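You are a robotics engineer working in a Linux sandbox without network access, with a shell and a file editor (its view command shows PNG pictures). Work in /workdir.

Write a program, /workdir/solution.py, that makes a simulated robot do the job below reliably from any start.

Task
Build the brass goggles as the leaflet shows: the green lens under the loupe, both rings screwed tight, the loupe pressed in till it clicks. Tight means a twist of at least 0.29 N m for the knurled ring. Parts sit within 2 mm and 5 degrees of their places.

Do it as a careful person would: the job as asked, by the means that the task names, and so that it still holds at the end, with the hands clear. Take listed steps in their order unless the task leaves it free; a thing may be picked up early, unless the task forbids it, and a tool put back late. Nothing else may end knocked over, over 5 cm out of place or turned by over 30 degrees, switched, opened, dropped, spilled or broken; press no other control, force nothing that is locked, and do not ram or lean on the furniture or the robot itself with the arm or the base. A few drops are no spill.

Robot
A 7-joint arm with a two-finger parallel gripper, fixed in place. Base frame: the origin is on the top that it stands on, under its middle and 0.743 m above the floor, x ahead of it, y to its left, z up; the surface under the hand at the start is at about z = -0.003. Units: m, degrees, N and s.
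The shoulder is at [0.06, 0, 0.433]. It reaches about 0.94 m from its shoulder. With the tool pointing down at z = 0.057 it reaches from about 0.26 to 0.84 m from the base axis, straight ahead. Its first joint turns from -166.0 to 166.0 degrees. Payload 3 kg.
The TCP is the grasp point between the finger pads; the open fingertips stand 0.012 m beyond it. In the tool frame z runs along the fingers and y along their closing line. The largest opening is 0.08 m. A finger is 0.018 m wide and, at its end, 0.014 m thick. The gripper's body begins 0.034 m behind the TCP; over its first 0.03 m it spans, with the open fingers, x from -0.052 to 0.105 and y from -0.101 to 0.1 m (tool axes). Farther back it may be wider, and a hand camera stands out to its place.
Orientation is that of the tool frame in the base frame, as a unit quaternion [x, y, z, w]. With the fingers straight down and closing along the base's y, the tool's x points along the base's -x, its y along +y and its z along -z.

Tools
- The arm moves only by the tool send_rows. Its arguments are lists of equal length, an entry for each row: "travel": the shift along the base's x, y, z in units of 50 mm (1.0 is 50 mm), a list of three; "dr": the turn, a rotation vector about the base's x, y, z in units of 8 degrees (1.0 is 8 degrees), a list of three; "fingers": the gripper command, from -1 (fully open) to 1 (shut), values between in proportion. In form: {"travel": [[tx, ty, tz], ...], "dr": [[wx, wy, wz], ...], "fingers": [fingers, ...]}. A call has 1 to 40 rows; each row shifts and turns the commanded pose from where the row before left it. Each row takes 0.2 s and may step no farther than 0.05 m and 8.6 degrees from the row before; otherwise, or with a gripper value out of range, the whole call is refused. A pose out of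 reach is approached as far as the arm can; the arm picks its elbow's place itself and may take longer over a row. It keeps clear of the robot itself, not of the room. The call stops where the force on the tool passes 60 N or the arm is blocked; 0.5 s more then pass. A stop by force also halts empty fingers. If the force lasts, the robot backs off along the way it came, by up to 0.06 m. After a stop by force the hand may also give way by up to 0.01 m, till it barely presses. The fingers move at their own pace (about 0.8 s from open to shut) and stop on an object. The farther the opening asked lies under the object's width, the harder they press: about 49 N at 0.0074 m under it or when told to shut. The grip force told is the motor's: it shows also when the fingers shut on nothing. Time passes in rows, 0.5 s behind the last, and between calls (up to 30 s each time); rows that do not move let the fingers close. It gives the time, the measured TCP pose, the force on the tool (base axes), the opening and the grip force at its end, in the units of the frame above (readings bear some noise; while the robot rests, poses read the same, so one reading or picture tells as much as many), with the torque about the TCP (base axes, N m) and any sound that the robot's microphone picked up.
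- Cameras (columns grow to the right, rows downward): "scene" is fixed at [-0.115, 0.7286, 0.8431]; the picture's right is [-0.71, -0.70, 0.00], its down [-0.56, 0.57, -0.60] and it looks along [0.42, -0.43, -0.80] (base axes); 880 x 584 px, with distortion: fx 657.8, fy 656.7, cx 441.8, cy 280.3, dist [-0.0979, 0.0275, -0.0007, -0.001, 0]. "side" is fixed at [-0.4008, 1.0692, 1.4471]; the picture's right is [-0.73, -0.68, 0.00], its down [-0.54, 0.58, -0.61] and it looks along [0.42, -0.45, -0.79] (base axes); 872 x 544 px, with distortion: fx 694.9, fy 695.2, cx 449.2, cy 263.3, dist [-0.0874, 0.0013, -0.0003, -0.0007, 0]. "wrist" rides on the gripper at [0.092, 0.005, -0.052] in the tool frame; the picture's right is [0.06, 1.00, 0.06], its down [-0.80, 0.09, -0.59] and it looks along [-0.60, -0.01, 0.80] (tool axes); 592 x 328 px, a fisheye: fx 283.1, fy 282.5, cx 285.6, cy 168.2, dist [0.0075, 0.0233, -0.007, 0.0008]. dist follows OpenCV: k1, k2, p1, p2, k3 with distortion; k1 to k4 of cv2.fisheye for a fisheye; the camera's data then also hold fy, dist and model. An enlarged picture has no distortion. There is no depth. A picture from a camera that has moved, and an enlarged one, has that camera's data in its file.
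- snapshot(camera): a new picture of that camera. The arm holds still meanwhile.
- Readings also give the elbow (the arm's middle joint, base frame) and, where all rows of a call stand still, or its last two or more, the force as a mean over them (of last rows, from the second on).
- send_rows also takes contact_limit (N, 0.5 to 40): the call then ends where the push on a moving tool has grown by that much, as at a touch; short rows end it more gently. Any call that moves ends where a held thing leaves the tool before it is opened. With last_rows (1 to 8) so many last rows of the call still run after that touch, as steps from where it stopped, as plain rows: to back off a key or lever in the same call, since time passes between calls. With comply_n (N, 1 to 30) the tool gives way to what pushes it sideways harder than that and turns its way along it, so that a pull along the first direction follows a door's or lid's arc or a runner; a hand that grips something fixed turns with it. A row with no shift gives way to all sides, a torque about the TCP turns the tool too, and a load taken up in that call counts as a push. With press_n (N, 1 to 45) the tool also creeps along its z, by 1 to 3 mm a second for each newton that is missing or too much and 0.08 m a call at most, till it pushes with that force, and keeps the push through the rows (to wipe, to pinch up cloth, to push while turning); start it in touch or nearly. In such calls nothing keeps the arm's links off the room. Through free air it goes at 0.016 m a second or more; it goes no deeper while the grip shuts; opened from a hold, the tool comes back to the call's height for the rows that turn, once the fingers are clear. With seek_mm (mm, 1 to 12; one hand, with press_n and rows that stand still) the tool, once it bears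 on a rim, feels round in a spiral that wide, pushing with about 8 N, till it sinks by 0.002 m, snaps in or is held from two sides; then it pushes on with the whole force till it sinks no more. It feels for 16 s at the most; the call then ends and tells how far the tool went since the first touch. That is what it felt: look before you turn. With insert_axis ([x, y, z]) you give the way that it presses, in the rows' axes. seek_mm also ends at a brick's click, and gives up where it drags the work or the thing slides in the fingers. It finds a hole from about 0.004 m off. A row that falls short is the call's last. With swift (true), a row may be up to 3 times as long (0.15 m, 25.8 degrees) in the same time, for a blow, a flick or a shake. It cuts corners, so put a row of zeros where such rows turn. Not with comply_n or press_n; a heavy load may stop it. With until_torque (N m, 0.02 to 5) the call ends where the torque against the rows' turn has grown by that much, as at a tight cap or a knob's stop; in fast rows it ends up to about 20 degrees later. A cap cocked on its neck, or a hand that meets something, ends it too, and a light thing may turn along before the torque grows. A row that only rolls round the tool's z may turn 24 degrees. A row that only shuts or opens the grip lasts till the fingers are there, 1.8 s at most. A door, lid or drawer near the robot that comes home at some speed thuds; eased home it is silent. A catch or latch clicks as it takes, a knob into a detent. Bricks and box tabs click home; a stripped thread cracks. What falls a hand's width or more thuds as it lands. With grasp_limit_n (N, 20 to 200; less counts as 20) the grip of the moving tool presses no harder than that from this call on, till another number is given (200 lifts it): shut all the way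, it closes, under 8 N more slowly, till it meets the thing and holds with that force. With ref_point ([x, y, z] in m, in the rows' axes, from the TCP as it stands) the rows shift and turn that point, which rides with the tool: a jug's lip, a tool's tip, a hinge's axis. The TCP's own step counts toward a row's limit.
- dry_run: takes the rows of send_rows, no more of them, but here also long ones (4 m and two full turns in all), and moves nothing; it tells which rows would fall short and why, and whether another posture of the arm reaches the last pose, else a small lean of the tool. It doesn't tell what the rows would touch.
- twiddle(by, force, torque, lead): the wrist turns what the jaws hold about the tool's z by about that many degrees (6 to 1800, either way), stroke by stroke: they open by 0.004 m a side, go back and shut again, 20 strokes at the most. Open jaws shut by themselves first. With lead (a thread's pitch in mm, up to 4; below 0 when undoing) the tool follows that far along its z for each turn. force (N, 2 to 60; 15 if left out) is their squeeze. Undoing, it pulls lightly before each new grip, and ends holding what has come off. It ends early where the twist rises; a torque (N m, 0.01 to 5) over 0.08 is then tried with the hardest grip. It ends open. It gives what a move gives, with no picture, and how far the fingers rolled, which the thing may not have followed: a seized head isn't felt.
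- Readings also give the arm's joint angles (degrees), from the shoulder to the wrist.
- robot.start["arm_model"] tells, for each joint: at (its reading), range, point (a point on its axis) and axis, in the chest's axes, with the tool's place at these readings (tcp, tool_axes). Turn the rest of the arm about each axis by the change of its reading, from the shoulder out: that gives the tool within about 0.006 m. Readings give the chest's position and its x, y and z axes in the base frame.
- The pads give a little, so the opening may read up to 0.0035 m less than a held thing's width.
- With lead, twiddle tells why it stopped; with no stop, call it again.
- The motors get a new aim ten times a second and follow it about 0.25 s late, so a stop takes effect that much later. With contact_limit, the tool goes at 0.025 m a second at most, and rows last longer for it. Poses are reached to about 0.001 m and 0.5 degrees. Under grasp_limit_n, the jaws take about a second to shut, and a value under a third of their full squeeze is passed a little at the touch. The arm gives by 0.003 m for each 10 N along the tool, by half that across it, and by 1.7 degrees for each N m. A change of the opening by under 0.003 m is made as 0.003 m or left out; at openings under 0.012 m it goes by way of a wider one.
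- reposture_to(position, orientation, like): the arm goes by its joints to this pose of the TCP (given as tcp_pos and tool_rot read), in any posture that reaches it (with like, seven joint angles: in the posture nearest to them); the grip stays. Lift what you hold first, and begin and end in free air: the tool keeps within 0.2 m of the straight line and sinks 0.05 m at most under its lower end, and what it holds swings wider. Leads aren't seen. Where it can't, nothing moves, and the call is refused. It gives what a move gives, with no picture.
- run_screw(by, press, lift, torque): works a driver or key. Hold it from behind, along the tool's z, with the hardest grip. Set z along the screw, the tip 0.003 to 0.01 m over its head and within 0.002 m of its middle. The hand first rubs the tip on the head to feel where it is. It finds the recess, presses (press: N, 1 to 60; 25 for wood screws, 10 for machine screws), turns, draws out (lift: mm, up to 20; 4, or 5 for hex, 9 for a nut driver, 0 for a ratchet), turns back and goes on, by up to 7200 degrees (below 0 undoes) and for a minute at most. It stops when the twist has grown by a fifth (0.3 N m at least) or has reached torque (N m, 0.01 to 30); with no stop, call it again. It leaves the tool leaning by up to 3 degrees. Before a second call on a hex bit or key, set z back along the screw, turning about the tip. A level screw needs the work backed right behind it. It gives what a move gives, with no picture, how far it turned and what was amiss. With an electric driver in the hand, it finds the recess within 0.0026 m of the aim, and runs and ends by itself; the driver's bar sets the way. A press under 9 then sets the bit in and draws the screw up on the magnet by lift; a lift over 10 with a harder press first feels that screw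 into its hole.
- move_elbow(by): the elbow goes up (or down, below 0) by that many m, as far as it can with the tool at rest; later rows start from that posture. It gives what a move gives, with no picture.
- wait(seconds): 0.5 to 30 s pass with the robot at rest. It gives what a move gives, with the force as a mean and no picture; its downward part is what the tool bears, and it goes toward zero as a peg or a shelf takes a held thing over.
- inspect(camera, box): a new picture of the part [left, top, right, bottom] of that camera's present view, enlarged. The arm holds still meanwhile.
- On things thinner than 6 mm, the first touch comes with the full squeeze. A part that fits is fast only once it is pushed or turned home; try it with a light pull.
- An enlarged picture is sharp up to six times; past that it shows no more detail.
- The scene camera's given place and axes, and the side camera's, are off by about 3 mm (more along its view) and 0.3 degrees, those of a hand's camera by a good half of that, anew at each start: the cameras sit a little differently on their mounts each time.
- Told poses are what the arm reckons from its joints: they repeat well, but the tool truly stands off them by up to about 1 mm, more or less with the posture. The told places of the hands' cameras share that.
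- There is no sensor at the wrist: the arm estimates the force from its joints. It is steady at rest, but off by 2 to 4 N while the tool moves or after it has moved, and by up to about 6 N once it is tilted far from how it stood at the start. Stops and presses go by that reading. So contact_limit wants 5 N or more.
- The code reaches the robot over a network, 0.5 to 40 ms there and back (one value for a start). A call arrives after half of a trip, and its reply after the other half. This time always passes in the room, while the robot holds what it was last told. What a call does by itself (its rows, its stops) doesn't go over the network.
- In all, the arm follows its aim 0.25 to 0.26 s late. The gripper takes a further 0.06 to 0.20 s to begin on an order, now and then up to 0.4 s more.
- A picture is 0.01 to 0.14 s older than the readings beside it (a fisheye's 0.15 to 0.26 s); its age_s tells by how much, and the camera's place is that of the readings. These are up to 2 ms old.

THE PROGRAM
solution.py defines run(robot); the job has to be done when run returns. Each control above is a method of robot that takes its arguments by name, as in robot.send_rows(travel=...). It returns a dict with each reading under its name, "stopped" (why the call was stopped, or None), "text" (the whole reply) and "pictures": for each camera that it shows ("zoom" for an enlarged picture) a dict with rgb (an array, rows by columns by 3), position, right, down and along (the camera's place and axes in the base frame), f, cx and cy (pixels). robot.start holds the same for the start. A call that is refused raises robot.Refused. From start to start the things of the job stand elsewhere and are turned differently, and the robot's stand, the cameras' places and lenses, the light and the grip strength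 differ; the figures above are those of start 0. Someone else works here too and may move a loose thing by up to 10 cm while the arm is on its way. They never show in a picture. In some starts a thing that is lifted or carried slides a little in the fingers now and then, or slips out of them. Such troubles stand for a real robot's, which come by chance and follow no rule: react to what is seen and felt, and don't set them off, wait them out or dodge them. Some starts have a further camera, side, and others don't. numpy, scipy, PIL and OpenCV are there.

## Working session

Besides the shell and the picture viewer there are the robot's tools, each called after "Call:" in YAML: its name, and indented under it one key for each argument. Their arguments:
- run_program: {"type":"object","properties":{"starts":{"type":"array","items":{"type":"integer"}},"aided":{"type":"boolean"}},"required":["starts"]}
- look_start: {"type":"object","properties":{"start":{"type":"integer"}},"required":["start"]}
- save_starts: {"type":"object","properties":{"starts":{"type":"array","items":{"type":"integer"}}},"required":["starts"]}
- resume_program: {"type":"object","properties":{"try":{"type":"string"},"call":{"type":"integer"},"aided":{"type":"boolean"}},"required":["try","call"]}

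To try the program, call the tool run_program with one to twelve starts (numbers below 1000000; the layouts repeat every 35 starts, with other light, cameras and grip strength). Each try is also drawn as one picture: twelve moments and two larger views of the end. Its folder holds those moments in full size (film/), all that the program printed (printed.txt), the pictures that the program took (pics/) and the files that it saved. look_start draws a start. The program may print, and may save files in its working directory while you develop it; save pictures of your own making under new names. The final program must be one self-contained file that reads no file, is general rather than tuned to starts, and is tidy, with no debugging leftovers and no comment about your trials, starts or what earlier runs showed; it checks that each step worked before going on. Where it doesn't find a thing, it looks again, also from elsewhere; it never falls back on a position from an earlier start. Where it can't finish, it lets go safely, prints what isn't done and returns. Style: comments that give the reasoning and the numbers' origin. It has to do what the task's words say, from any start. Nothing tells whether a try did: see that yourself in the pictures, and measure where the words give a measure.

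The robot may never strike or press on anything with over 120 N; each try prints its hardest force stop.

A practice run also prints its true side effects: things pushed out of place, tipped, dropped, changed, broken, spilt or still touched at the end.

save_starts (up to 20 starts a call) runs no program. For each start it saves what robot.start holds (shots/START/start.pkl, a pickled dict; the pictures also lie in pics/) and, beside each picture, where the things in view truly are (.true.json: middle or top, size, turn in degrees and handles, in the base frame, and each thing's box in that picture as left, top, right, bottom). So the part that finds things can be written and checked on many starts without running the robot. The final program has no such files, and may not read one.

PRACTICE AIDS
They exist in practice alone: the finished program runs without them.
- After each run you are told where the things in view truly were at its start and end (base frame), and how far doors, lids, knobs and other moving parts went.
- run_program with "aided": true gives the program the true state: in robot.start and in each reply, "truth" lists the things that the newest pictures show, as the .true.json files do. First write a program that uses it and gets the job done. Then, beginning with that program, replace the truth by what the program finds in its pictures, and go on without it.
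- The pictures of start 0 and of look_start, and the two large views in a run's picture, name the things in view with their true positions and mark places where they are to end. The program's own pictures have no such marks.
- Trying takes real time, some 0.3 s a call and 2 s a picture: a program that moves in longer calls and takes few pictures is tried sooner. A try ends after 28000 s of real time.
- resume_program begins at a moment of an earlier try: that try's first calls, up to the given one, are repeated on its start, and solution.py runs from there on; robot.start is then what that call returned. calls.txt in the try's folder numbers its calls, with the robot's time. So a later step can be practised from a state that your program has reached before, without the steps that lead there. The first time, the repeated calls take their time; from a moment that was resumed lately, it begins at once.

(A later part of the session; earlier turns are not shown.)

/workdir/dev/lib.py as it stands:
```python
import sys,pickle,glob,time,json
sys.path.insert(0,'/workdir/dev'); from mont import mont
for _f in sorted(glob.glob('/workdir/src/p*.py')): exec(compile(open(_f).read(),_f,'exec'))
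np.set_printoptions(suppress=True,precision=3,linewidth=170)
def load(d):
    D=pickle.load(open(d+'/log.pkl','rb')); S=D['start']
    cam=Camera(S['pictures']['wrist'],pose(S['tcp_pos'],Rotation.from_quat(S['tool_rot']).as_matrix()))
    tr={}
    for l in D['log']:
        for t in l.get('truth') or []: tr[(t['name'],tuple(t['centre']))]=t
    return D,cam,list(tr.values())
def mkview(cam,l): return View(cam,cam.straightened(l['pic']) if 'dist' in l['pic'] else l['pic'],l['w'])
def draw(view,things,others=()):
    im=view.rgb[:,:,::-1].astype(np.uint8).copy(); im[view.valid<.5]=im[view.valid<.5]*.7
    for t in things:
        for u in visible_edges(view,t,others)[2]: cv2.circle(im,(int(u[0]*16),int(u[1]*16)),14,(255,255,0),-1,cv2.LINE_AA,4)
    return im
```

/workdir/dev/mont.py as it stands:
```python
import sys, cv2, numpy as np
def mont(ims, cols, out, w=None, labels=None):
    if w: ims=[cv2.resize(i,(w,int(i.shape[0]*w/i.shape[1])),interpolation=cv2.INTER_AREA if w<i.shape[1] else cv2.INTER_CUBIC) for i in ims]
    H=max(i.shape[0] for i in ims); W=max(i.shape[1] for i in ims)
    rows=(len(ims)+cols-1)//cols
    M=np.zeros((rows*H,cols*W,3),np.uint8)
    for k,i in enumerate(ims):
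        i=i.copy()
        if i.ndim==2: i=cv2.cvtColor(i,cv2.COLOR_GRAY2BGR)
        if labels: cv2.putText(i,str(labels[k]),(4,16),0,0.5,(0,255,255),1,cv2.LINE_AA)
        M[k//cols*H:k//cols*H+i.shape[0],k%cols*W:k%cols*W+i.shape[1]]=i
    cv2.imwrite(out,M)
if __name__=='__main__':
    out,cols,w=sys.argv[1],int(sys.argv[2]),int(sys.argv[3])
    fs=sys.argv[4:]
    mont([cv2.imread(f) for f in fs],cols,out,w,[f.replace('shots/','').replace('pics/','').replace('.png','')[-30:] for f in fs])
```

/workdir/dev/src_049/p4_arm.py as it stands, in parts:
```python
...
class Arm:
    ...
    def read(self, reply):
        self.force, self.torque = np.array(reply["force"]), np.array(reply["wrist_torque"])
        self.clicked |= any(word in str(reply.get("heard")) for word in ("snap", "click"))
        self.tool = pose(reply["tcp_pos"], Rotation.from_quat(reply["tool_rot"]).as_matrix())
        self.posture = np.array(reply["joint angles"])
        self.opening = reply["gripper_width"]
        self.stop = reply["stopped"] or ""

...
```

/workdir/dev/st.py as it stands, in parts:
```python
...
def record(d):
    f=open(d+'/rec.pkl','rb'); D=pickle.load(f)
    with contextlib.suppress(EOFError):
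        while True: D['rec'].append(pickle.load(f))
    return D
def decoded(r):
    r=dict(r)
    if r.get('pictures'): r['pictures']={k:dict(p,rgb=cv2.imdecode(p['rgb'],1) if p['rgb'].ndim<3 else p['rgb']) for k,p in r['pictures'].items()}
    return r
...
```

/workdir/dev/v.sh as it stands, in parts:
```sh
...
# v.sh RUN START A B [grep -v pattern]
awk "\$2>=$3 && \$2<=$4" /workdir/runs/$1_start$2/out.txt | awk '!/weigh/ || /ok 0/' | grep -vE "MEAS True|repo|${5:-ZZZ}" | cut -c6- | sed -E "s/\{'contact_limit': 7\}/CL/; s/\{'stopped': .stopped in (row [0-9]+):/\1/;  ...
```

View /workdir/runs/049_start341/film.png

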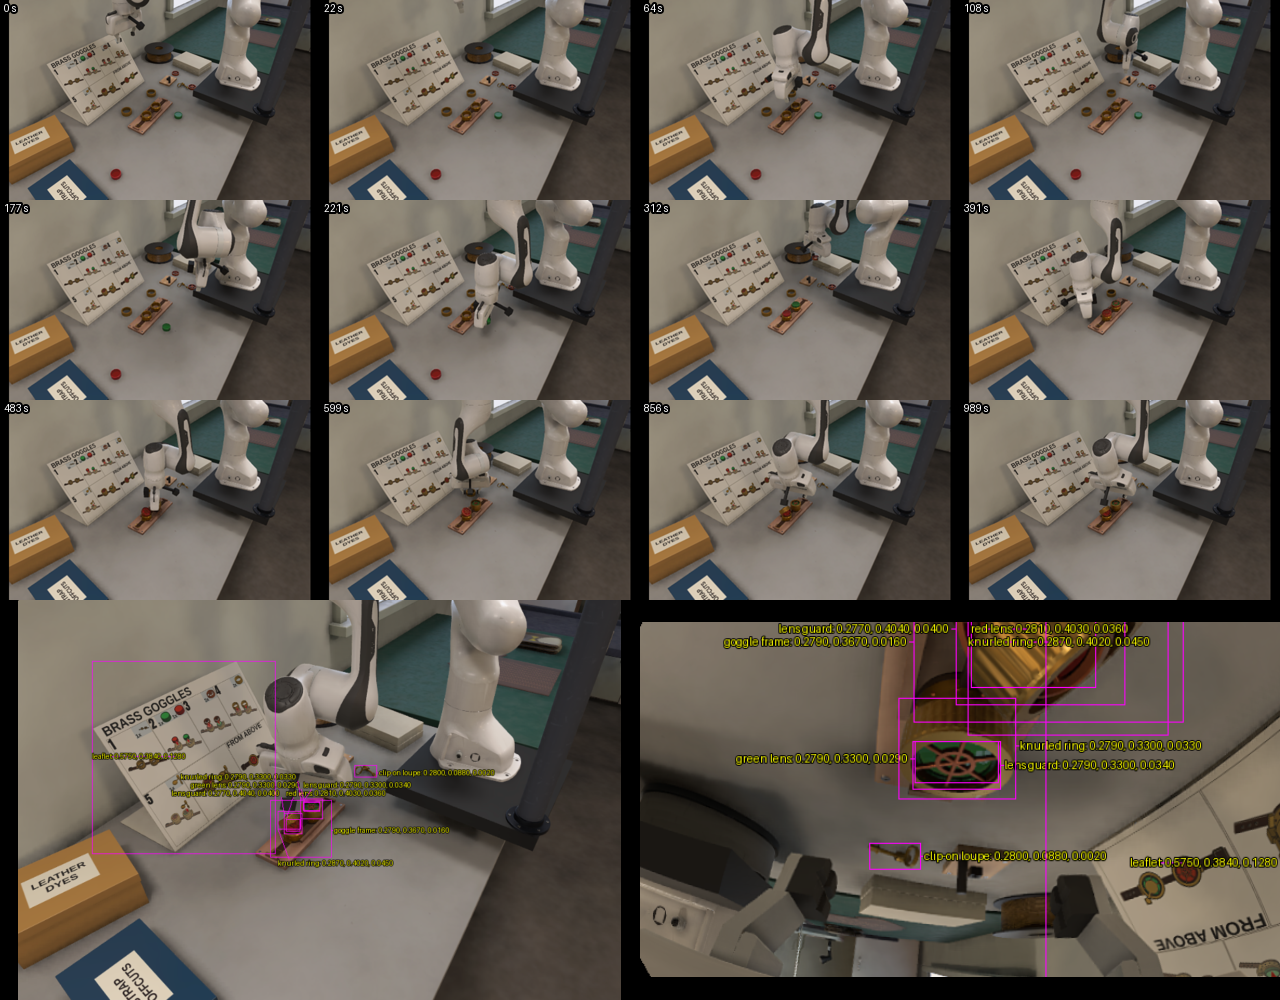

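```bash
cd /workdir && R=runs/049_start341; awk '$2>=345 && $2<=372' $R/out.txt | cut -c1-170 | grep -v "MEAS"; python dev/mont.py my/m.png 3 520 $R/f050_0.jpg $R/f050_1.jpg $R/f059_0.jpg $R/f060_0.jpg $R/f063_0.jpg $R/f066_0.jpg
```

```text
 798 345 FIT#57 0.82 knurled ring [383.4 234.8  -9.1] tilt0.1 yaw0.4 d [-0.2 -0.3 -0.1] r [ 0.  -0.1  0. ] s0.988
 799 345 FIT#58 0.57 knurled ring [383.4 234.1   8.1] tilt178.7 yaw0.4 d [ 0.2 -0.7 -1.5] r [ 0.5 -1.2  0. ] s0.988
 799 346 send t594 [0. 0. 0.] r0  p [383.6 235.1  71.9] F [-1.1, 0.9, -0.8] Tz -0.01 w60.0/0  
 801 347 send t597 [ -0.3  -0.4 -57. ] r0 {'contact_limit': 7} p [382.5 234.3  14.8] F [-1.2, 1.1, 0.5] Tz 0.02 w60.0/0  
 801 348 send t599 [-0.  -0.  -8.1] r0 {'contact_limit': 7} p [383.3 234.3   6.4] F [-0.7, 1.3, 0.9] Tz 0.02 w60.0/0  
 803 349 send t601 [0. 0. 0.] r0 {'grasp_limit_n': 35} p [383.3 234.3   6.4] F [-0.7, 1.3, 0.9] Tz 0.01 w50.5/35  
 804 350 send t602 [-0.   0.1 40. ] r0  p [383.1 234.7  47.1] F [0.2, 2.4, -1.0] Tz -0.01 w50.2/33  
 806 352 FIT#59 0.82 knurled ring [382.3 234.5  21.2] tilt0.6 yaw0.5 d [-0.7 -0.1 -9.9] r [-0.3  0.3 -0.1] s0.988
 807 352 weigh 144 ok 144 best 1.2 tilt 0 q [ 77  31  -9 139  30  10  28] 0.7s
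 808 353 repo t606   p [382.5 233.8 110. ] F [0.0, -0.1, -0.1] Tz -0.02 w50.2/33  
 810 354 repo t607   p [271.9 403.6 110.2] F [0.1, 1.4, 0.9] Tz 0.02 w50.2/32  
 810 355 repo t608   p [272.6 403.9  88.1] F [-1.0, 1.3, -0.1] Tz 0.0 w50.2/32  
 814 357 FIT#60 0.66 lens guard [272.7 402.3  30.7] tilt0.2 yaw-27.6 d [ 0.7 -1.   2.3] r [ 0.  -0.  -1.1] s0.988
 814 357 FIT#61 0.73 lens guard [272.5 402.3  41.3] tilt179.8 yaw-27.6 d [-0.2  0.  -0.3] r [0. 0. 0.] s0.988
 816 359 FIT#62 0.85 knurled ring [271.8 402.9  61.9] tilt0.2 yaw62.9 d [-0.1 -0.3  0.1] r [0.1 0.1 0. ] s0.988
 817 359 weigh 144 ok 144 best 0.3 tilt 0 q [ 77  28 -10 141  26  11 -38] 0.5s
 819 360 repo t614   p [271.6 402.7 102.5] F [0.1, 0.1, -2.9] Tz -0.08 w50.2/32  
 821 362 FIT#63 0.44 lens guard [274.3 401.3  41.4] tilt179.8 yaw-31.4 d [ 1.7 -1.   0.1] r [-0.  -0.   0.2] s0.988
 822 362 FIT#64 0.38 lens guard [274.1 401.7  30.5] tilt0.2 yaw-31.4 d [-0.1  0.4 -0.1] r [ 0. -0.  0.] s0.988
 822 362 weigh 288 ok 160 best 0.5 tilt 5 q [  77   27   -8  140   39   13 -104] 0.5s
 825 363 repo t620   p [264.3 411.7 112.3] F [-0.2, 0.2, -1.4] Tz -0.12 w50.2/33  
 827 365 weigh 288 ok 160 best 1.0 tilt 5 q [ 87  28 -19 142  24  10  61] 0.5s
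 831 366 repo t626   p [284.4 397.8 112. ] F [-0.4, 0.6, 0.4] Tz 0.07 w50.2/32  
 833 368 weigh 288 ok 160 best 3.0 tilt 5 q [  52   25    7  142  -10   17 -170] 0.5s
 838 369 repo t634   p [264.6 391.6 112.1] F [-0.2, 1.8, -1.1] Tz 0.09 w50.2/33  
 840 371 FIT#65 0.65 lens guard [272.3 402.9  43. ] tilt151.3 yaw-23.4 d [2.4 0.6 2.4] r [ -2.  -28.8  10.7] s0.988
 841 371 FIT#66 0.88 lens guard [277.3 403.   34. ] tilt29.2 yaw-24.4 d [-0.3  0.   0.5] r [ 0.4 -0.5 -0.7] s0.988
 842 371 weigh 144 ok 144 best 0.4 tilt 0 q [  56   29    2  141  -10    9 -140] 0.4s
 844 372 repo t638   p [277.1 402.3  93.8] F [-1.1, 0.6, -0.6] Tz 0.01 w50.2/33  
```

View /workdir/my/m.png

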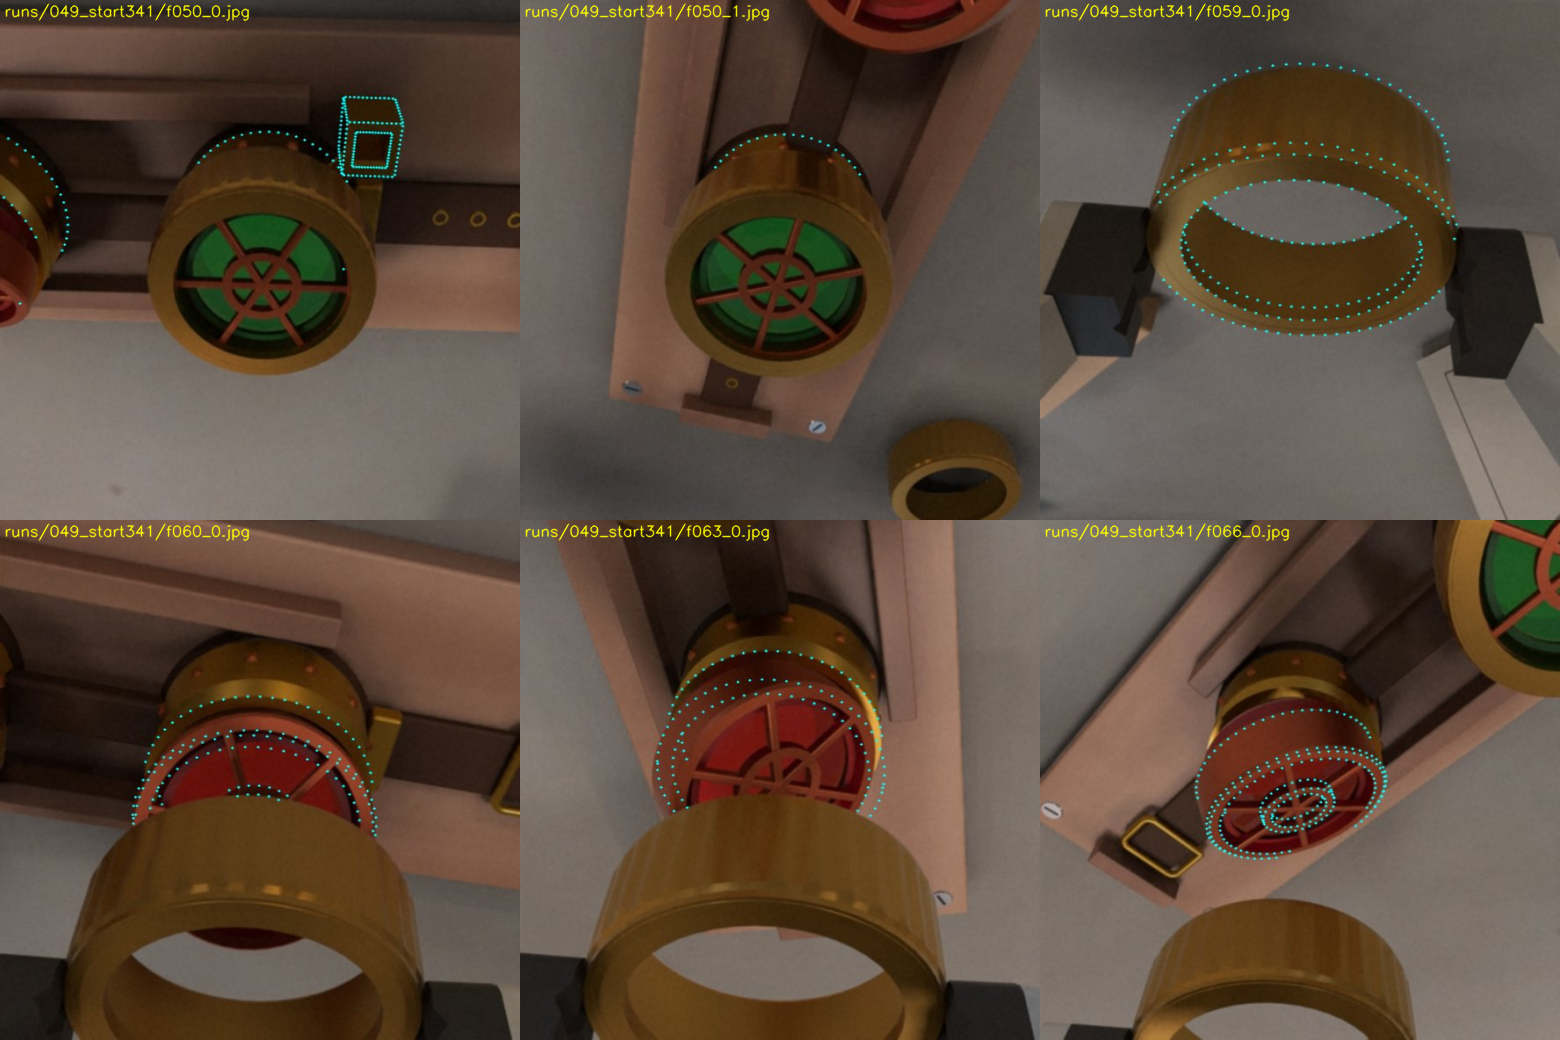

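```bash
cd /workdir && R=runs/049_start341; awk '$2>=205 && $2<=300' $R/out.txt | cut -c6-175 | grep -v "MEAS True\|weigh" | sed -E "s/\{'contact_limit': 7\}/CL/; s/ s[01]\.[0-9]+$//; s/send t[0-9]+//" | tr -s ' '
```

```text
205 [0. 0. 0.] r0 p [231. 55.8 73.3] F [-0.7, 2.0, 0.1] Tz -0.01 w52.4/0 
206 [ 1.1 2.4 -59.4] r-0 CL p [232.3 59. 13.7] F [-1.4, 1.4, 0.5] Tz 0.13 w52.4/0 
207 [ 0. 0. -8.1] r0 CL p [231.8 59.1 4.9] F [-0.9, 0.8, 1.0] Tz 0.12 w52.4/0 
208 [0. 0. 0.] r0 {'grasp_limit_n': 35} p [231.8 59.1 4.9] F [-0.9, 0.8, 1.1] Tz 0.11 w42.9/35 
209 [ 0. -0. 40.] r0 p [232.1 58.9 45.3] F [-0.8, 0.8, 0.0] Tz 0.12 w42.9/36 
211 FIT#35 0.91 lens guard [233. 59.1 32.4] tilt0.2 yaw-3.0 d [0.9 0.1 1. ] r [-0.3 0.3 -0. ]
212 repo t354 p [231.7 58. 110.4] F [0.3, 0.7, 0.1] Tz -0.02 w42.9/36 
213 repo t356 p [318.9 211. 96.6] F [-3.0, 0.7, -2.4] Tz 0.1 w42.9/36 
214 repo t357 p [271.8 403.9 110.3] F [1.4, -1.0, 0.1] Tz -0.06 w42.9/36 
215 repo t358 p [272.1 403.4 72.3] F [-1.0, 0.4, 0.6] Tz -0.03 w42.9/36 
217 FIT#36 0.93 red lens [273.2 403.6 20.9] tilt0.3 yaw-16.6 d [-0.1 0.4 0.2] r [ 0. 0. -0.]
219 FIT#37 0.89 lens guard [272.7 402.6 59.1] tilt0.3 yaw-26.6 d [-0.3 -0.1 0.4] r [-0.2 0.2 0. ]
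220 [ -0.1 0.4 -18.8] r0 CL p [271.7 403.2 52.9] F [-1.3, 1.4, 0.7] Tz 0.03 w42.9/36 
221 [ 0. 0. -11.9] r0 CL p [271.5 403.6 41.8] F [-0.6, 0.8, 3.1] Tz -0.05 w42.9/36 
222 [0. 0. 0.] r0 p [271.5 403.9 40.9] F [-0.2, 0.9, 0.7] Tz -0.03 w52.8/0 
223 [ 0. 0. 50.] r0 p [271.4 403.5 91.3] F [1.5, 0.9, -2.4] Tz -0.1 w52.8/0 
224 [0. 0. 0.] r0 p [271.5 403.5 91.2] F [1.4, 0.9, -2.4] Tz -0.11 w80.0/0 
230 FIT#38 0.81 goggle frame [275.6 366.1 -8.7] tilt0.0 yaw-86.4 d [-0. -0.5 0.1] r [0. 0. 0.1]
230 FIT#39 0.92 lens guard [272. 403.2 28.5] tilt0.2 yaw-26.5 d [-0.6 -0.3 0. ] r [-0.2 0.1 -0. ]
230 FIT#40 0.74 lens guard [271.9 403.2 38.7] tilt179.7 yaw-26.5 d [-0.1 -0. -0.7] r [0. 0.2 0. ]
230 AT second guard True [ 0.3 -1.3 -0.4] tilt0.2
230 STEP screw_on first ring 0
230 STEP mount first ring 0
230 STEP mount first guard 0 8
230 AT first guard True [-0. -0.6 -0.2] tilt0.1
233 FIT#41 0.80 knurled ring [382.4 422.8 -9. ] tilt0.4 yaw-4.2 d [ 0.8 1.7 -0.1] r [-0.1 0.4 0. ]
233 FIT#42 0.64 knurled ring [382.4 422.2 8.6] tilt179.4 yaw-4.2 d [-0.1 -0.5 -1.1] r [ 0.7 -0.2 -0. ]
234 [0. 0. 0.] r0 p [381.2 420.8 72. ] F [-0.2, 0.1, 1.5] Tz -0.01 w61.0/0 
235 [ 0.8 1.7 -57. ] r-0 CL p [382.5 421.6 15.2] F [-0.1, 1.1, 0.8] Tz 0.07 w61.0/0 
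236 [ 0. 0. -8.1] r0 CL p [382.7 422.4 6.9] F [-0.1, 2.2, 1.2] Tz 0.03 w61.0/0 
237 [0. 0. 0.] r0 {'grasp_limit_n': 35} p [382.7 422.4 6.9] F [0.1, 2.1, 1.4] Tz 0.03 w50.3/34 
238 [ 0.3 0.1 40. ] r0 p [382.2 422.2 47.3] F [0.6, 0.2, -0.9] Tz -0.06 w50.3/34 
240 FIT#43 0.81 knurled ring [381. 421.7 31.2] tilt0.9 yaw-4.4 d [-1.1 -0.4 -0.2] r [-0.8 -0.1 -0. ]
241 repo t397 p [381.5 422.6 109.9] F [-1.9, 0.9, -1.4] Tz 0.01 w50.3/35 
242 repo t399 p [277.9 328.7 109.7] F [1.4, 0.7, -2.0] Tz 0.0 w50.3/35 
243 repo t400 p [278. 329.3 78.2] F [2.1, 0.4, 0.4] Tz 0.03 w50.3/35 
245 FIT#44 0.95 lens guard [277.3 328.5 28.7] tilt0.1 yaw32.5 d [-0.1 -0.1 0.1] r [0. 0. 0.]
245 FIT#45 0.76 lens guard [277.4 328.8 39.3] tilt179.9 yaw32.5 d [ 0.1 0.3 -0.3] r [ 0. -0. 0.]
247 FIT#46 0.82 knurled ring [277.8 328.8 62.4] tilt0.1 yaw23.8 d [0.4 0.1 0.5] r [ 0.1 0.1 -0. ]
248 [ -0.4 -0.2 -19. ] r-0 CL p [277.6 328.4 59.9] F [-0.2, 0.5, -0.2] Tz -0.08 w50.3/34 
249 [ 0. 0. -15.9] r0 CL p [277.9 328.7 53.4] F [-0.3, 1.6, 0.0] Tz -0.01 w50.3/34 {'stopped': "stopped in row 6: TOUCH
250 [-0. 0. -1.1] r0 p [277.9 328.8 53.3] F [-0.3, 1.3, 2.7] Tz -0.03 w50.3/34 
251 [-0. 0. -1.1] r0 p [277.6 328.7 53.1] F [-0.7, 1.0, 5.5] Tz -0.01 w50.3/34 
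252 [-0. 0. -1.1] r0 p [276.8 328.5 51.9] F [-1.4, 1.3, 6.9] Tz -0.03 w50.3/34 
253 [-1. -0.3 1.8] r0 p [276.6 328.5 51.9] F [-0.4, 1.9, 0.4] Tz -0.03 w50.3/34 
254 [0. 0. 0.] r0 {'press_n': 8, 'seek_mm': 3} p [277.7 328.8 43. ] F [-1.6, 0.3, 1.3] Tz -0.04 w50.3/34 {'stopped': 'stopped in row 3: it sank and bears agai
255 [0. 0. 0.] r0 p [277.7 328.8 42.9] F [-1.2, 0.8, 0.0] Tz -0.03 w60.4/0 
256 [ 0. 0. 50.] r0 p [277.7 328.9 93.1] F [0.7, 1.0, -0.7] Tz 0.01 w60.4/0 
257 [0. 0. 0.] r0 p [277.7 329. 93. ] F [0.6, 1.0, -0.6] Tz 0.0 w80.0/0 
263 FIT#47 0.83 goggle frame [275.5 366.8 -8.6] tilt0.0 yaw-86.6 d [-0.1 0.7 0.1] r [ 0. 0. -0.2]
263 FIT#48 0.76 knurled ring [277.6 329.5 27.2] tilt0.3 yaw23.9 d [0.5 1.1 0.6] r [ 0. -0.5 -0.1]
263 FIT#49 0.64 knurled ring [277.6 329.8 44.3] tilt178.3 yaw23.9 d [-0.2 0.1 -1.6] r [-1.3 0.7 0. ]
263 AT first ring True [-0.2 -0.1 -1. ] tilt0.3
265 [0. 0. 0.] r0 p [278. 329. 79.1] F [0.2, 1.9, -0.5] Tz 0.0 w57.8/0 
266 [ 0. 0. -40.] r-0 CL p [277.9 329. 39.5] F [0.7, 1.5, 0.3] Tz 0.04 w57.8/0 
267 [0. 0. 0.] r0 p [277.8 328.9 39.5] F [0.6, 1.4, 0.2] Tz 0.04 w57.8/0 
268 [0. 0. 0.] r85 p [277.6 329. 39.7] F [1.9, -0.1, 0.0] Tz -0.07 w57.8/0 
269 [0. 0. 0.] r0 {'grasp_limit_n': 20} p [277.7 328.9 39.7] F [1.8, -0.3, 0.0] Tz -0.06 w50.3/17 
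270 [0. 0. 0.] r-170 {'until_torque': 0.35} p [278.4 328.9 39.1] F [1.1, 2.2, -0.9] Tz -0.08 w50.3/18 
271 [0. 0. 0.] r0 p [277.5 328.2 40.1] F [-0.6, 0.5, -0.9] Tz -0.03 w56.4/0 
272 [0. 0. 0.] r170 p [277.8 328.7 39.3] F [0.3, 0.9, 0.8] Tz -0.02 w56.4/0 
273 [0. 0. 0.] r0 {'grasp_limit_n': 20} p [277.7 328.7 39.2] F [0.4, 0.7, 0.6] Tz 0.0 w50.5/17 
274 [0. 0. 0.] r-170 {'until_torque': 0.35} p [278.3 328.6 39.1] F [2.5, 0.4, -1.0] Tz -0.01 w50.5/16 
275 [0. 0. 0.] r0 p [277.7 329.6 39.2] F [0.8, -0.6, -1.8] Tz -0.03 w56.6/0 
276 [0. 0. 0.] r170 p [277.8 329. 39.8] F [1.4, 0.1, -1.5] Tz -0.07 w56.6/0 
277 [0. 0. 0.] r0 {'grasp_limit_n': 20} p [277.8 329. 39.7] F [1.5, 0.0, -1.5] Tz -0.07 w50.5/16 
278 [0. 0. 0.] r-170 {'until_torque': 0.35} p [278.1 328.8 39.5] F [0.6, 0.2, -1.4] Tz 0.03 w50.5/17 
279 [0. 0. 0.] r0 p [278.1 328.8 39.5] F [-0.9, -0.4, -1.6] Tz 0.04 w56.4/0 
280 [0. 0. 0.] r170 p [277.8 329.1 39.6] F [0.7, 1.9, -0.7] Tz -0.11 w56.4/0 
281 [0. 0. 0.] r0 {'grasp_limit_n': 20} p [277.8 329.1 39.5] F [0.7, 1.9, -0.7] Tz -0.1 w50.5/17 
282 [0. 0. 0.] r-170 {'until_torque': 0.35} p [278. 328.7 39.5] F [2.7, 1.8, -0.4] Tz -0.1 w50.5/16 
283 [0. 0. 0.] r0 p [277.7 328.7 39.3] F [0.0, 1.9, 0.7] Tz -0.08 w56.4/0 
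284 [0. 0. 0.] r170 p [277.5 329.3 39.4] F [-1.1, 0.9, 0.6] Tz -0.02 w56.4/0 
285 [0. 0. 0.] r0 {'grasp_limit_n': 20} p [277.5 329.3 39.4] F [-1.0, 0.7, 0.6] Tz 0.0 w50.7/17 
286 [0. 0. 0.] r-170 {'until_torque': 0.35} p [278. 328.9 39.4] F [3.5, 0.9, -2.1] Tz 0.03 w50.7/17 
287 [0. 0. 0.] r0 p [278. 329. 39.4] F [-0.4, 0.7, -1.0] Tz 0.04 w56.6/0 
288 [0. 0. 0.] r170 p [277.3 329.1 39.7] F [0.0, 1.5, -0.3] Tz 0.02 w56.6/0 
289 [0. 0. 0.] r0 {'grasp_limit_n': 20} p [277.4 329. 39.6] F [-0.3, 1.4, 0.4] Tz 0.02 w50.2/17 
290 [0. 0. 0.] r-170 {'until_torque': 0.35} p [278.9 329.2 39.4] F [1.8, 1.1, -0.4] Tz -0.2 w50.3/19 {'stopped': 'stopped in row 13: the torque grew by the am
291 [0. 0. 0.] r0 p [277.4 329.3 39.2] F [0.1, 1.4, -0.4] Tz -0.02 w56.2/0 
292 [-1.2 0.1 0. ] r85 p [276.7 329. 39.4] F [0.6, 1.6, -0.4] Tz -0.04 w56.2/0 
293 [0. 0. 0.] r-1 p [276.8 328.9 39.3] F [0.4, 1.2, -0.1] Tz -0.02 w56.2/0 
294 [0. 0. 0.] r-1 p [276.9 329. 39.3] F [0.3, 1.4, -0.4] Tz -0.04 w56.2/0 
295 [0. 0. 0.] r-1 p [276.9 329. 39.3] F [0.1, 1.2, -1.1] Tz -0.03 w56.2/0 
296 [0. 0. 0.] r-1 p [277. 329. 39.3] F [-0.1, 1.1, -1.0] Tz -0.03 w56.2/0 
297 [0. 0. 0.] r-1 p [277. 329. 39.3] F [-0.2, 0.5, -1.2] Tz -0.04 w56.2/0 
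298 [0. 0. 0.] r0 {'grasp_limit_n': 200} p [277. 329. 39.3] F [-1.0, -0.3, 4.2] Tz -0.11 w50.2/61 
299 [0. 0. 0.] r-2 p [276.3 329. 39.3] F [-0.4, -0.7, 1.4] Tz 0.23 w50.2/61 
300 [0. 0. 0.] r-2 p [276.2 329. 39.3] F [2.4, 1.7, -1.1] Tz 0.73 w50.2/61 
```

```bash
cd /workdir && R=runs/049_start341; ls $R/pics | tr '\n' ' ' | cut -c1-3000; grep -n "snapshot\|inspect" $R/calls.txt | awk -F: '$1>255 && $1<365' | cut -c1-100
```

```text
000_scene.json 000_scene.png 000_side.json 000_side.png 000_wrist.json 000_wrist.png 001_wrist.json 001_wrist.png 007_wrist.json 007_wrist.png 010_wrist.json 010_wrist.png 013_wrist.json 013_wrist.png 017_wrist.json 017_wrist.png 020_wrist.json 020_wrist.png 024_wrist.json 024_wrist.png 027_wrist.json 027_wrist.png 031_wrist.json 031_wrist.png 034_wrist.json 034_wrist.png 038_wrist.json 038_wrist.png 041_wrist.json 041_wrist.png 045_wrist.json 045_wrist.png 048_wrist.json 048_wrist.png 051_wrist.json 051_wrist.png 056_zoom.json 056_zoom.png 058_zoom.json 058_zoom.png 060_zoom.json 060_zoom.png 064_zoom.json 064_zoom.png 067_zoom.json 067_zoom.png 071_zoom.json 071_zoom.png 075_zoom.json 075_zoom.png 079_zoom.json 079_zoom.png 083_zoom.json 083_zoom.png 087_zoom.json 087_zoom.png 090_zoom.json 090_zoom.png 096_zoom.json 096_zoom.png 100_zoom.json 100_zoom.png 103_zoom.json 103_zoom.png 107_zoom.json 107_zoom.png 115_wrist.json 115_wrist.png 120_wrist.json 120_wrist.png 124_wrist.json 124_wrist.png 128_zoom.json 128_zoom.png 132_zoom.json 132_zoom.png 135_zoom.json 135_zoom.png 139_zoom.json 139_zoom.png 147_zoom.json 147_zoom.png 150_zoom.json 150_zoom.png 152_zoom.json 152_zoom.png 163_zoom.json 163_zoom.png 167_zoom.json 167_zoom.png 171_zoom.json 171_zoom.png 179_zoom.json 179_zoom.png 183_zoom.json 183_zoom.png 185_zoom.json 185_zoom.png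 194_zoom.json 194_zoom.png 197_zoom.json 197_zoom.png 202_zoom.json 202_zoom.png 209_zoom.json 209_zoom.png 215_zoom.json 215_zoom.png 217_zoom.json 217_zoom.png 225_zoom.json 225_zoom.png 229_zoom.json 229_zoom.png 233_zoom.json 233_zoom.png 241_zoom.json 241_zoom.png 247_zoom.json 247_zoom.png 249_zoom.json 249_zoom.png 258_zoom.json 258_zoom.png 261_zoom.json 261_zoom.png 264_zoom.json 264_zoom.png 272_zoom.json 272_zoom.png 277_zoom.json 277_zoom.png 279_zoom.json 279_zoom.png 293_zoom.json 293_zoom.png 296_zoom.json 296_zoom.png 344_zoom.json 344_zoom.png 347_zoom.json 347_zoom.png 350_zoom.json 350_zoom.png 364_wrist.json 364_wrist.png 367_wrist.json 367_wrist.png 371_wrist.json 371_wrist.png 374_zoom.json 374_zoom.png 377_zoom.json 377_zoom.png 381_zoom.json 381_zoom.png 384_zoom.json 384_zoom.png 392_zoom.json 392_zoom.png 397_zoom.json 397_zoom.png 399_zoom.json 399_zoom.png 402_zoom.json 402_zoom.png 405_zoom.json 405_zoom.png 408_zoom.json 408_zoom.png 412_zoom.json 412_zoom.png 415_zoom.json 415_zoom.png 417_zoom.json 417_zoom.png 425_zoom.json 425_zoom.png 428_zoom.json 428_zoom.png 431_zoom.json 431_zoom.png 435_zoom.json 435_zoom.png 438_zoom.json 438_zoom.png 441_zoom.json 441_zoom.png 447_zoom.json 447_zoom.png 460_wrist.json 460_wrist.png 463_wrist.json 463_wrist.png 466_wrist.json 466_wrist.png 469_zoom.json 469_zoom.png 472_zoom.json 472_zoom.png 475_zoom.json 475_zoom.png 479_zoom.json 479_zoom.png 482_zoom.json 482_zoom.png 486_zoom.json 486_zoom.png 489_zoom.json 489_zoom.png 493_zoom.json 493_zoom.png 496_zoom.json 496_zoom.png 499_zoom.json 499_zoom.png 502_zoom.json 502_zoom.png 506_z
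260:260 417.7 s inspect
263:263 423.3 s inspect
307:307 525.0 s inspect
310:310 529.5 s inspect
313:313 536.3 s inspect
326:326 555.6 s snapshot
329:329 561.5 s snapshot
332:332 568.4 s snapshot
335:335 574.4 s inspect
338:338 580.0 s inspect
342:342 585.0 s inspect
345:345 591.8 s inspect
352:352 603.5 s inspect
357:357 608.9 s inspect
359:359 611.4 s inspect
362:362 615.5 s inspect
```

```bash
cd /workdir && cat dev/st.py | head -60
```

```text
exec(open('/workdir/dev/lib.py').read())
ALL={s.name:s for s in (FRAME,JIG,STAND,LOUPE,RING,GUARD,RED_LENS,GREEN_LENS)}
def record(d):
    f=open(d+'/rec.pkl','rb'); D=pickle.load(f)
    with contextlib.suppress(EOFError):
        while True: D['rec'].append(pickle.load(f))
    return D
def decoded(r):
    r=dict(r)
    if r.get('pictures'): r['pictures']={k:dict(p,rgb=cv2.imdecode(p['rgb'],1) if p['rgb'].ndim<3 else p['rgb']) for k,p in r['pictures'].items()}
    return r
class Refused(Exception): pass
class Done(BaseException): pass
class Replay:
    Refused=Refused
    def __init__(s,d,stop=10**9): D=record(d); s.start=D['start']; s.rec=D['rec']; s.i=0; s.stop=stop
    def __getattr__(s,name):
        def f(**k):
            if s.i>=min(s.stop,len(s.rec)): raise Done('end')
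            n,a,r=s.rec[s.i]
            if n!=name:
                if name=='reposture_to': return decoded(s.rec[s.i-1][2])
                while s.rec[s.i][0]=='reposture_to': s.i+=1
                n,a,r=s.rec[s.i]
                if n!=name: raise Done(f'diverged at {s.i} {n} {name}')
            s.i+=1
            if isinstance(r,str): raise Refused(r)
            return decoded(r)
        return f
def restore(d,f):
    B=Builder(Replay(d)); S=pickle.load(open(d+'/'+f,'rb')); T=lambda t:t and Thing(ALL[t[0]],t[1],t[2])
    B.things.update({k:T(t) for k,t in S['things'].items()}); B.pilot.held=T(S['held']); B.arm.posture=S['posture']; B.arm.opening=S['opening']
    B.scout.camera.error=S['err']; B.scout.cast=S.get('cast',np.zeros(2)); B.pilot.room=Room(*pickle.load(open(d+'/room.pkl','rb')))
    B.scout.bench=Delaunay(np.vstack([B.pilot.hub,*map(Thing.points,B.scout.others())])[:,:2])
    return B,S
def views_at(B,first,last):
    rec=[r for r in B.arm.robot.rec if not isinstance(r[2],str)]; V=[]; c=B.scout.camera
    for n,a,r in rec[first-1:last]:
        if n=='inspect': V.append(View(c,decoded(r)['pictures']['zoom'],r.get('gripper_width',w)))
        elif n=='snapshot': V.append(View(c,c.straightened(decoded(r)['pictures']['wrist']),r.get('gripper_width',w)))
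        else: w=r['gripper_width']
    return V
def cast_of(d):
    import os
    B,S=restore(d,'st%d.pkl'%sorted(int(os.path.basename(f)[2:-4]) for f in glob.glob(d+'/st*.pkl'))[1])
    rec=[r for r in B.arm.robot.rec if not isinstance(r[2],str)]
    return ColourPlan(B.scout.on_bench(B.pilot.hub),REACH,views_at(B,2,[i for i,r in enumerate(rec) if r[0]=='inspect'][0])).cast
```

```bash
cd /workdir && cat > dev/y7.py <<'E'
# y7.py RUNDIR call call ... -> my/m.png
exec(open('/workdir/dev/st.py').read())
rec=[r for r in record(sys.argv[1])['rec'] if not isinstance(r[2],str)]
fs=[]
for c in map(int,sys.argv[2:]):
    r=decoded(rec[c-1][2]); p=list(r['pictures'].values())[0]; f='/tmp/c%d.png'%c; cv2.imwrite(f,p['rgb'][:,:,::-1]); fs.append(f)
import os; os.system('python dev/mont.py my/m.png 3 520 '+' '.join(fs))
E
python dev/y7.py runs/049_start341 260 263 307 310 326 329 332 338 357
```

```text
(no output)
```

View /workdir/my/m.png

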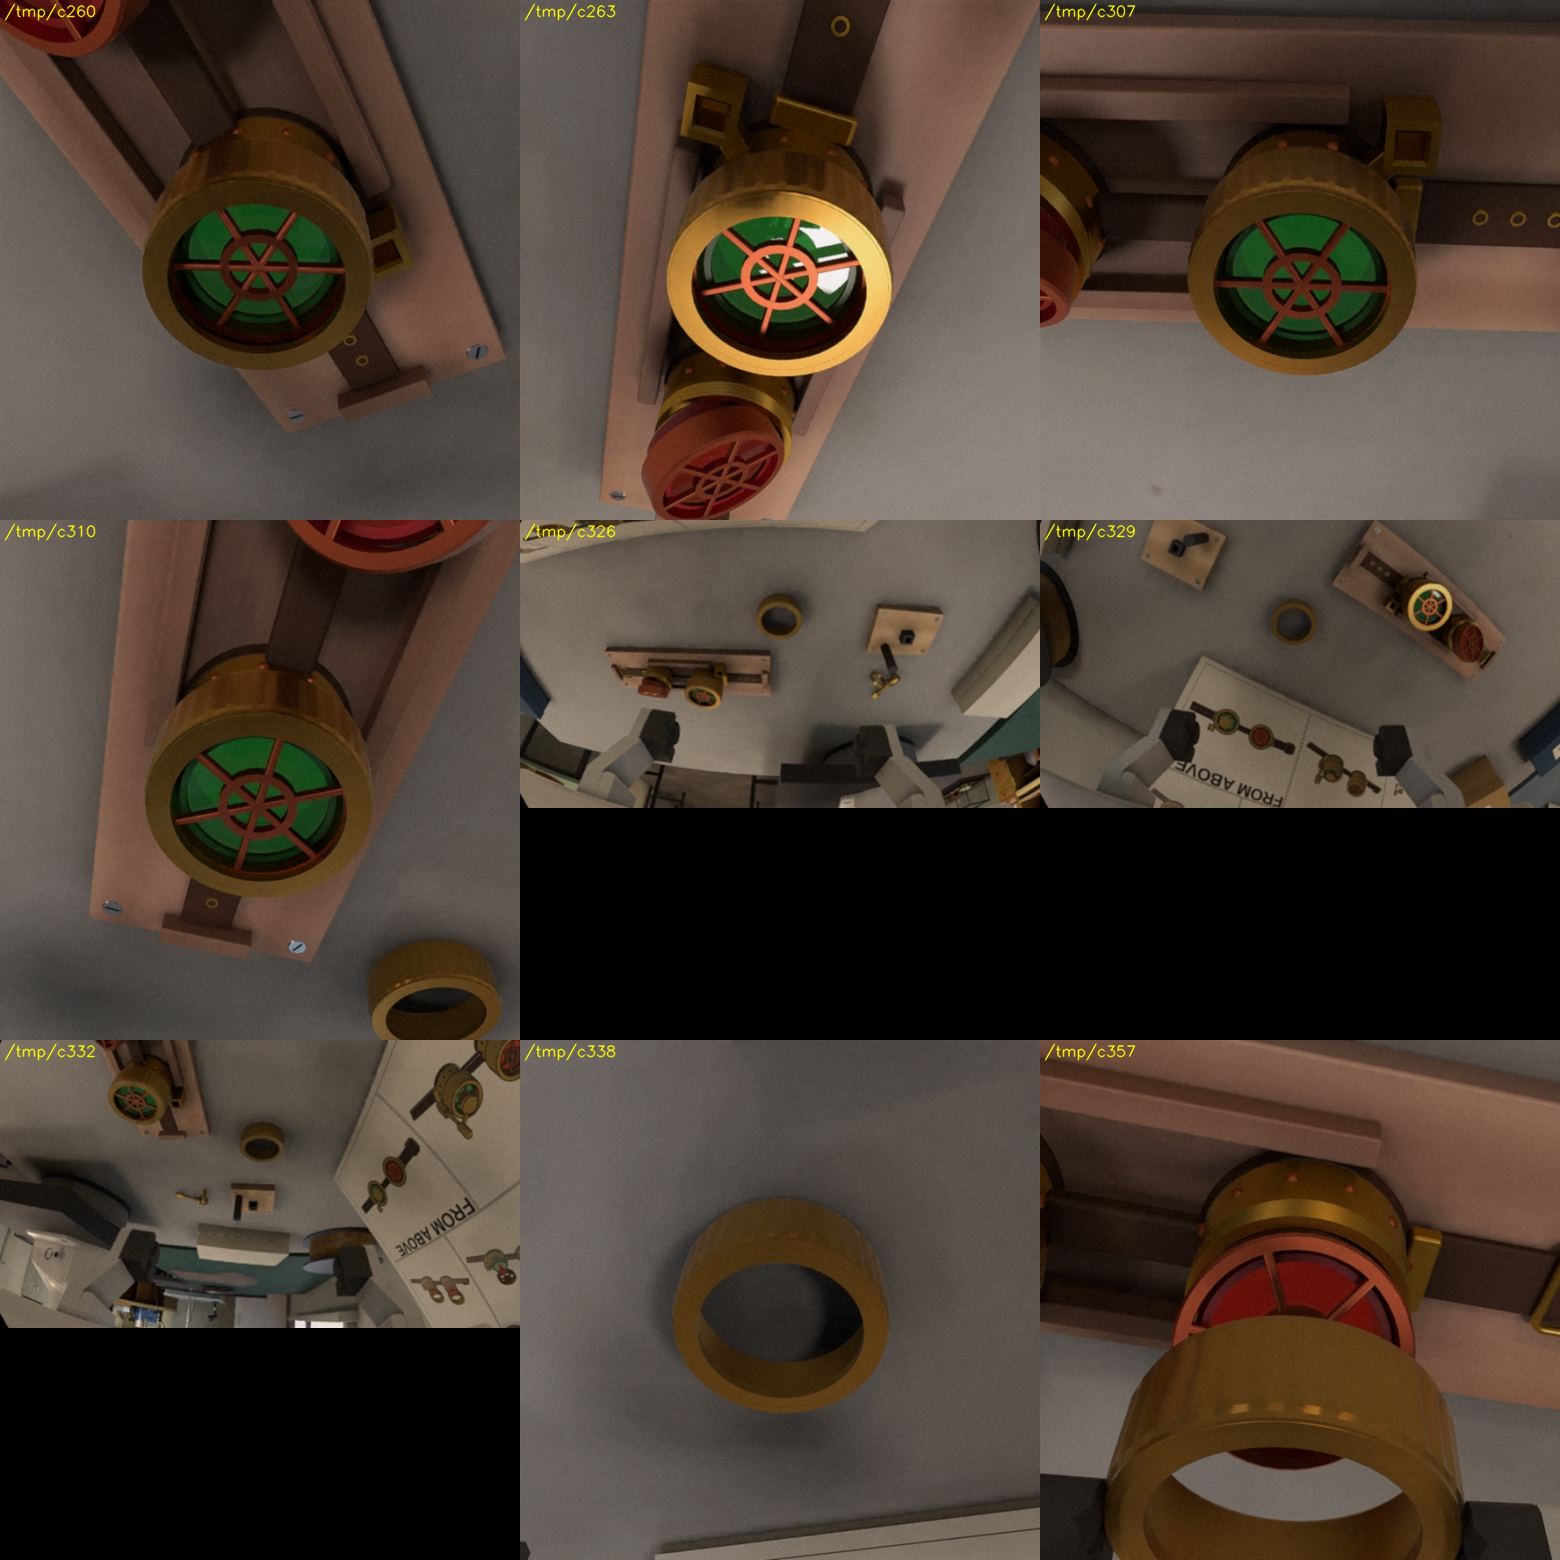

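```bash
cd /workdir; cat > solution.py <<'E'
def run(robot):
    pass
E
```

```text
(no output)
```

Call:
resume_program:
  try: "049_start341"
  call: 253

```text
start 341: the program ran to its end; ended at 409 s after 0 calls; force stops 0; side effects: gg ring is still touched; picture: runs/050_start341/film.png
truly, at the start (base frame, m): red lens middle [0.18, 0.697, -0.001], turned 110.0 degrees; lens guard middle [0.39, -0.011, -0.003], turned 19.0 degrees; green lens middle [0.168, 0.303, -0.001], turned -64.0 degrees; lens guard middle [0.233, 0.059, -0.003], turned 117.0 degrees; knurled ring middle [0.38, 0.238, 0.001], turned 126.0 degrees; knurled ring middle [0.384, 0.423, 0.001], turned -152.0 degrees; clip-on loupe middle [0.28, 0.088, 0.002], turned -114.0 degrees; leaflet middle [0.575, 0.384, 0.128], turned -87.0 degrees; goggle frame middle [0.28, 0.367, 0.016], turned -87.0 degrees
truly, at the end (base frame, m): red lens middle [0.274, 0.404, 0.029], turned 91.0 degrees; lens guard middle [0.277, 0.329, 0.038], turned 34.0 degrees; green lens middle [0.278, 0.329, 0.029], turned -87.0 degrees; lens guard middle [0.273, 0.404, 0.034], turned 94.0 degrees; knurled ring middle [0.38, 0.238, 0.001], turned 126.0 degrees; knurled ring middle [0.277, 0.329, 0.046], turned -124.0 degrees; clip-on loupe middle [0.28, 0.088, 0.002], turned -114.0 degrees; goggle frame middle [0.279, 0.367, 0.016], turned -86.0 degrees; leaflet middle [0.575, 0.384, 0.128], turned -87.0 degrees
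```

Call:
resume_program:
  try: "049_start341"
  call: 254

```text
start 341: the program ran to its end; ended at 411 s after 0 calls; force stops 0; side effects: gg ring is still touched; picture: runs/051_start341/film.png
truly, at the start (base frame, m): red lens middle [0.18, 0.697, -0.001], turned 110.0 degrees; lens guard middle [0.39, -0.011, -0.003], turned 19.0 degrees; green lens middle [0.168, 0.303, -0.001], turned -64.0 degrees; lens guard middle [0.233, 0.059, -0.003], turned 117.0 degrees; knurled ring middle [0.38, 0.238, 0.001], turned 126.0 degrees; knurled ring middle [0.384, 0.423, 0.001], turned -152.0 degrees; clip-on loupe middle [0.28, 0.088, 0.002], turned -114.0 degrees; leaflet middle [0.575, 0.384, 0.128], turned -87.0 degrees; goggle frame middle [0.28, 0.367, 0.016], turned -87.0 degrees
truly, at the end (base frame, m): red lens middle [0.277, 0.405, 0.034], turned 96.0 degrees; lens guard middle [0.279, 0.33, 0.034], turned 34.0 degrees; green lens middle [0.279, 0.33, 0.029], turned -86.0 degrees; lens guard middle [0.275, 0.405, 0.039], turned 89.0 degrees; knurled ring middle [0.38, 0.238, 0.001], turned 126.0 degrees; knurled ring middle [0.279, 0.33, 0.037], turned -124.0 degrees; clip-on loupe middle [0.28, 0.088, 0.002], turned -114.0 degrees; goggle frame middle [0.279, 0.367, 0.016], turned -87.0 degrees; leaflet middle [0.575, 0.384, 0.128], turned -87.0 degrees
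```

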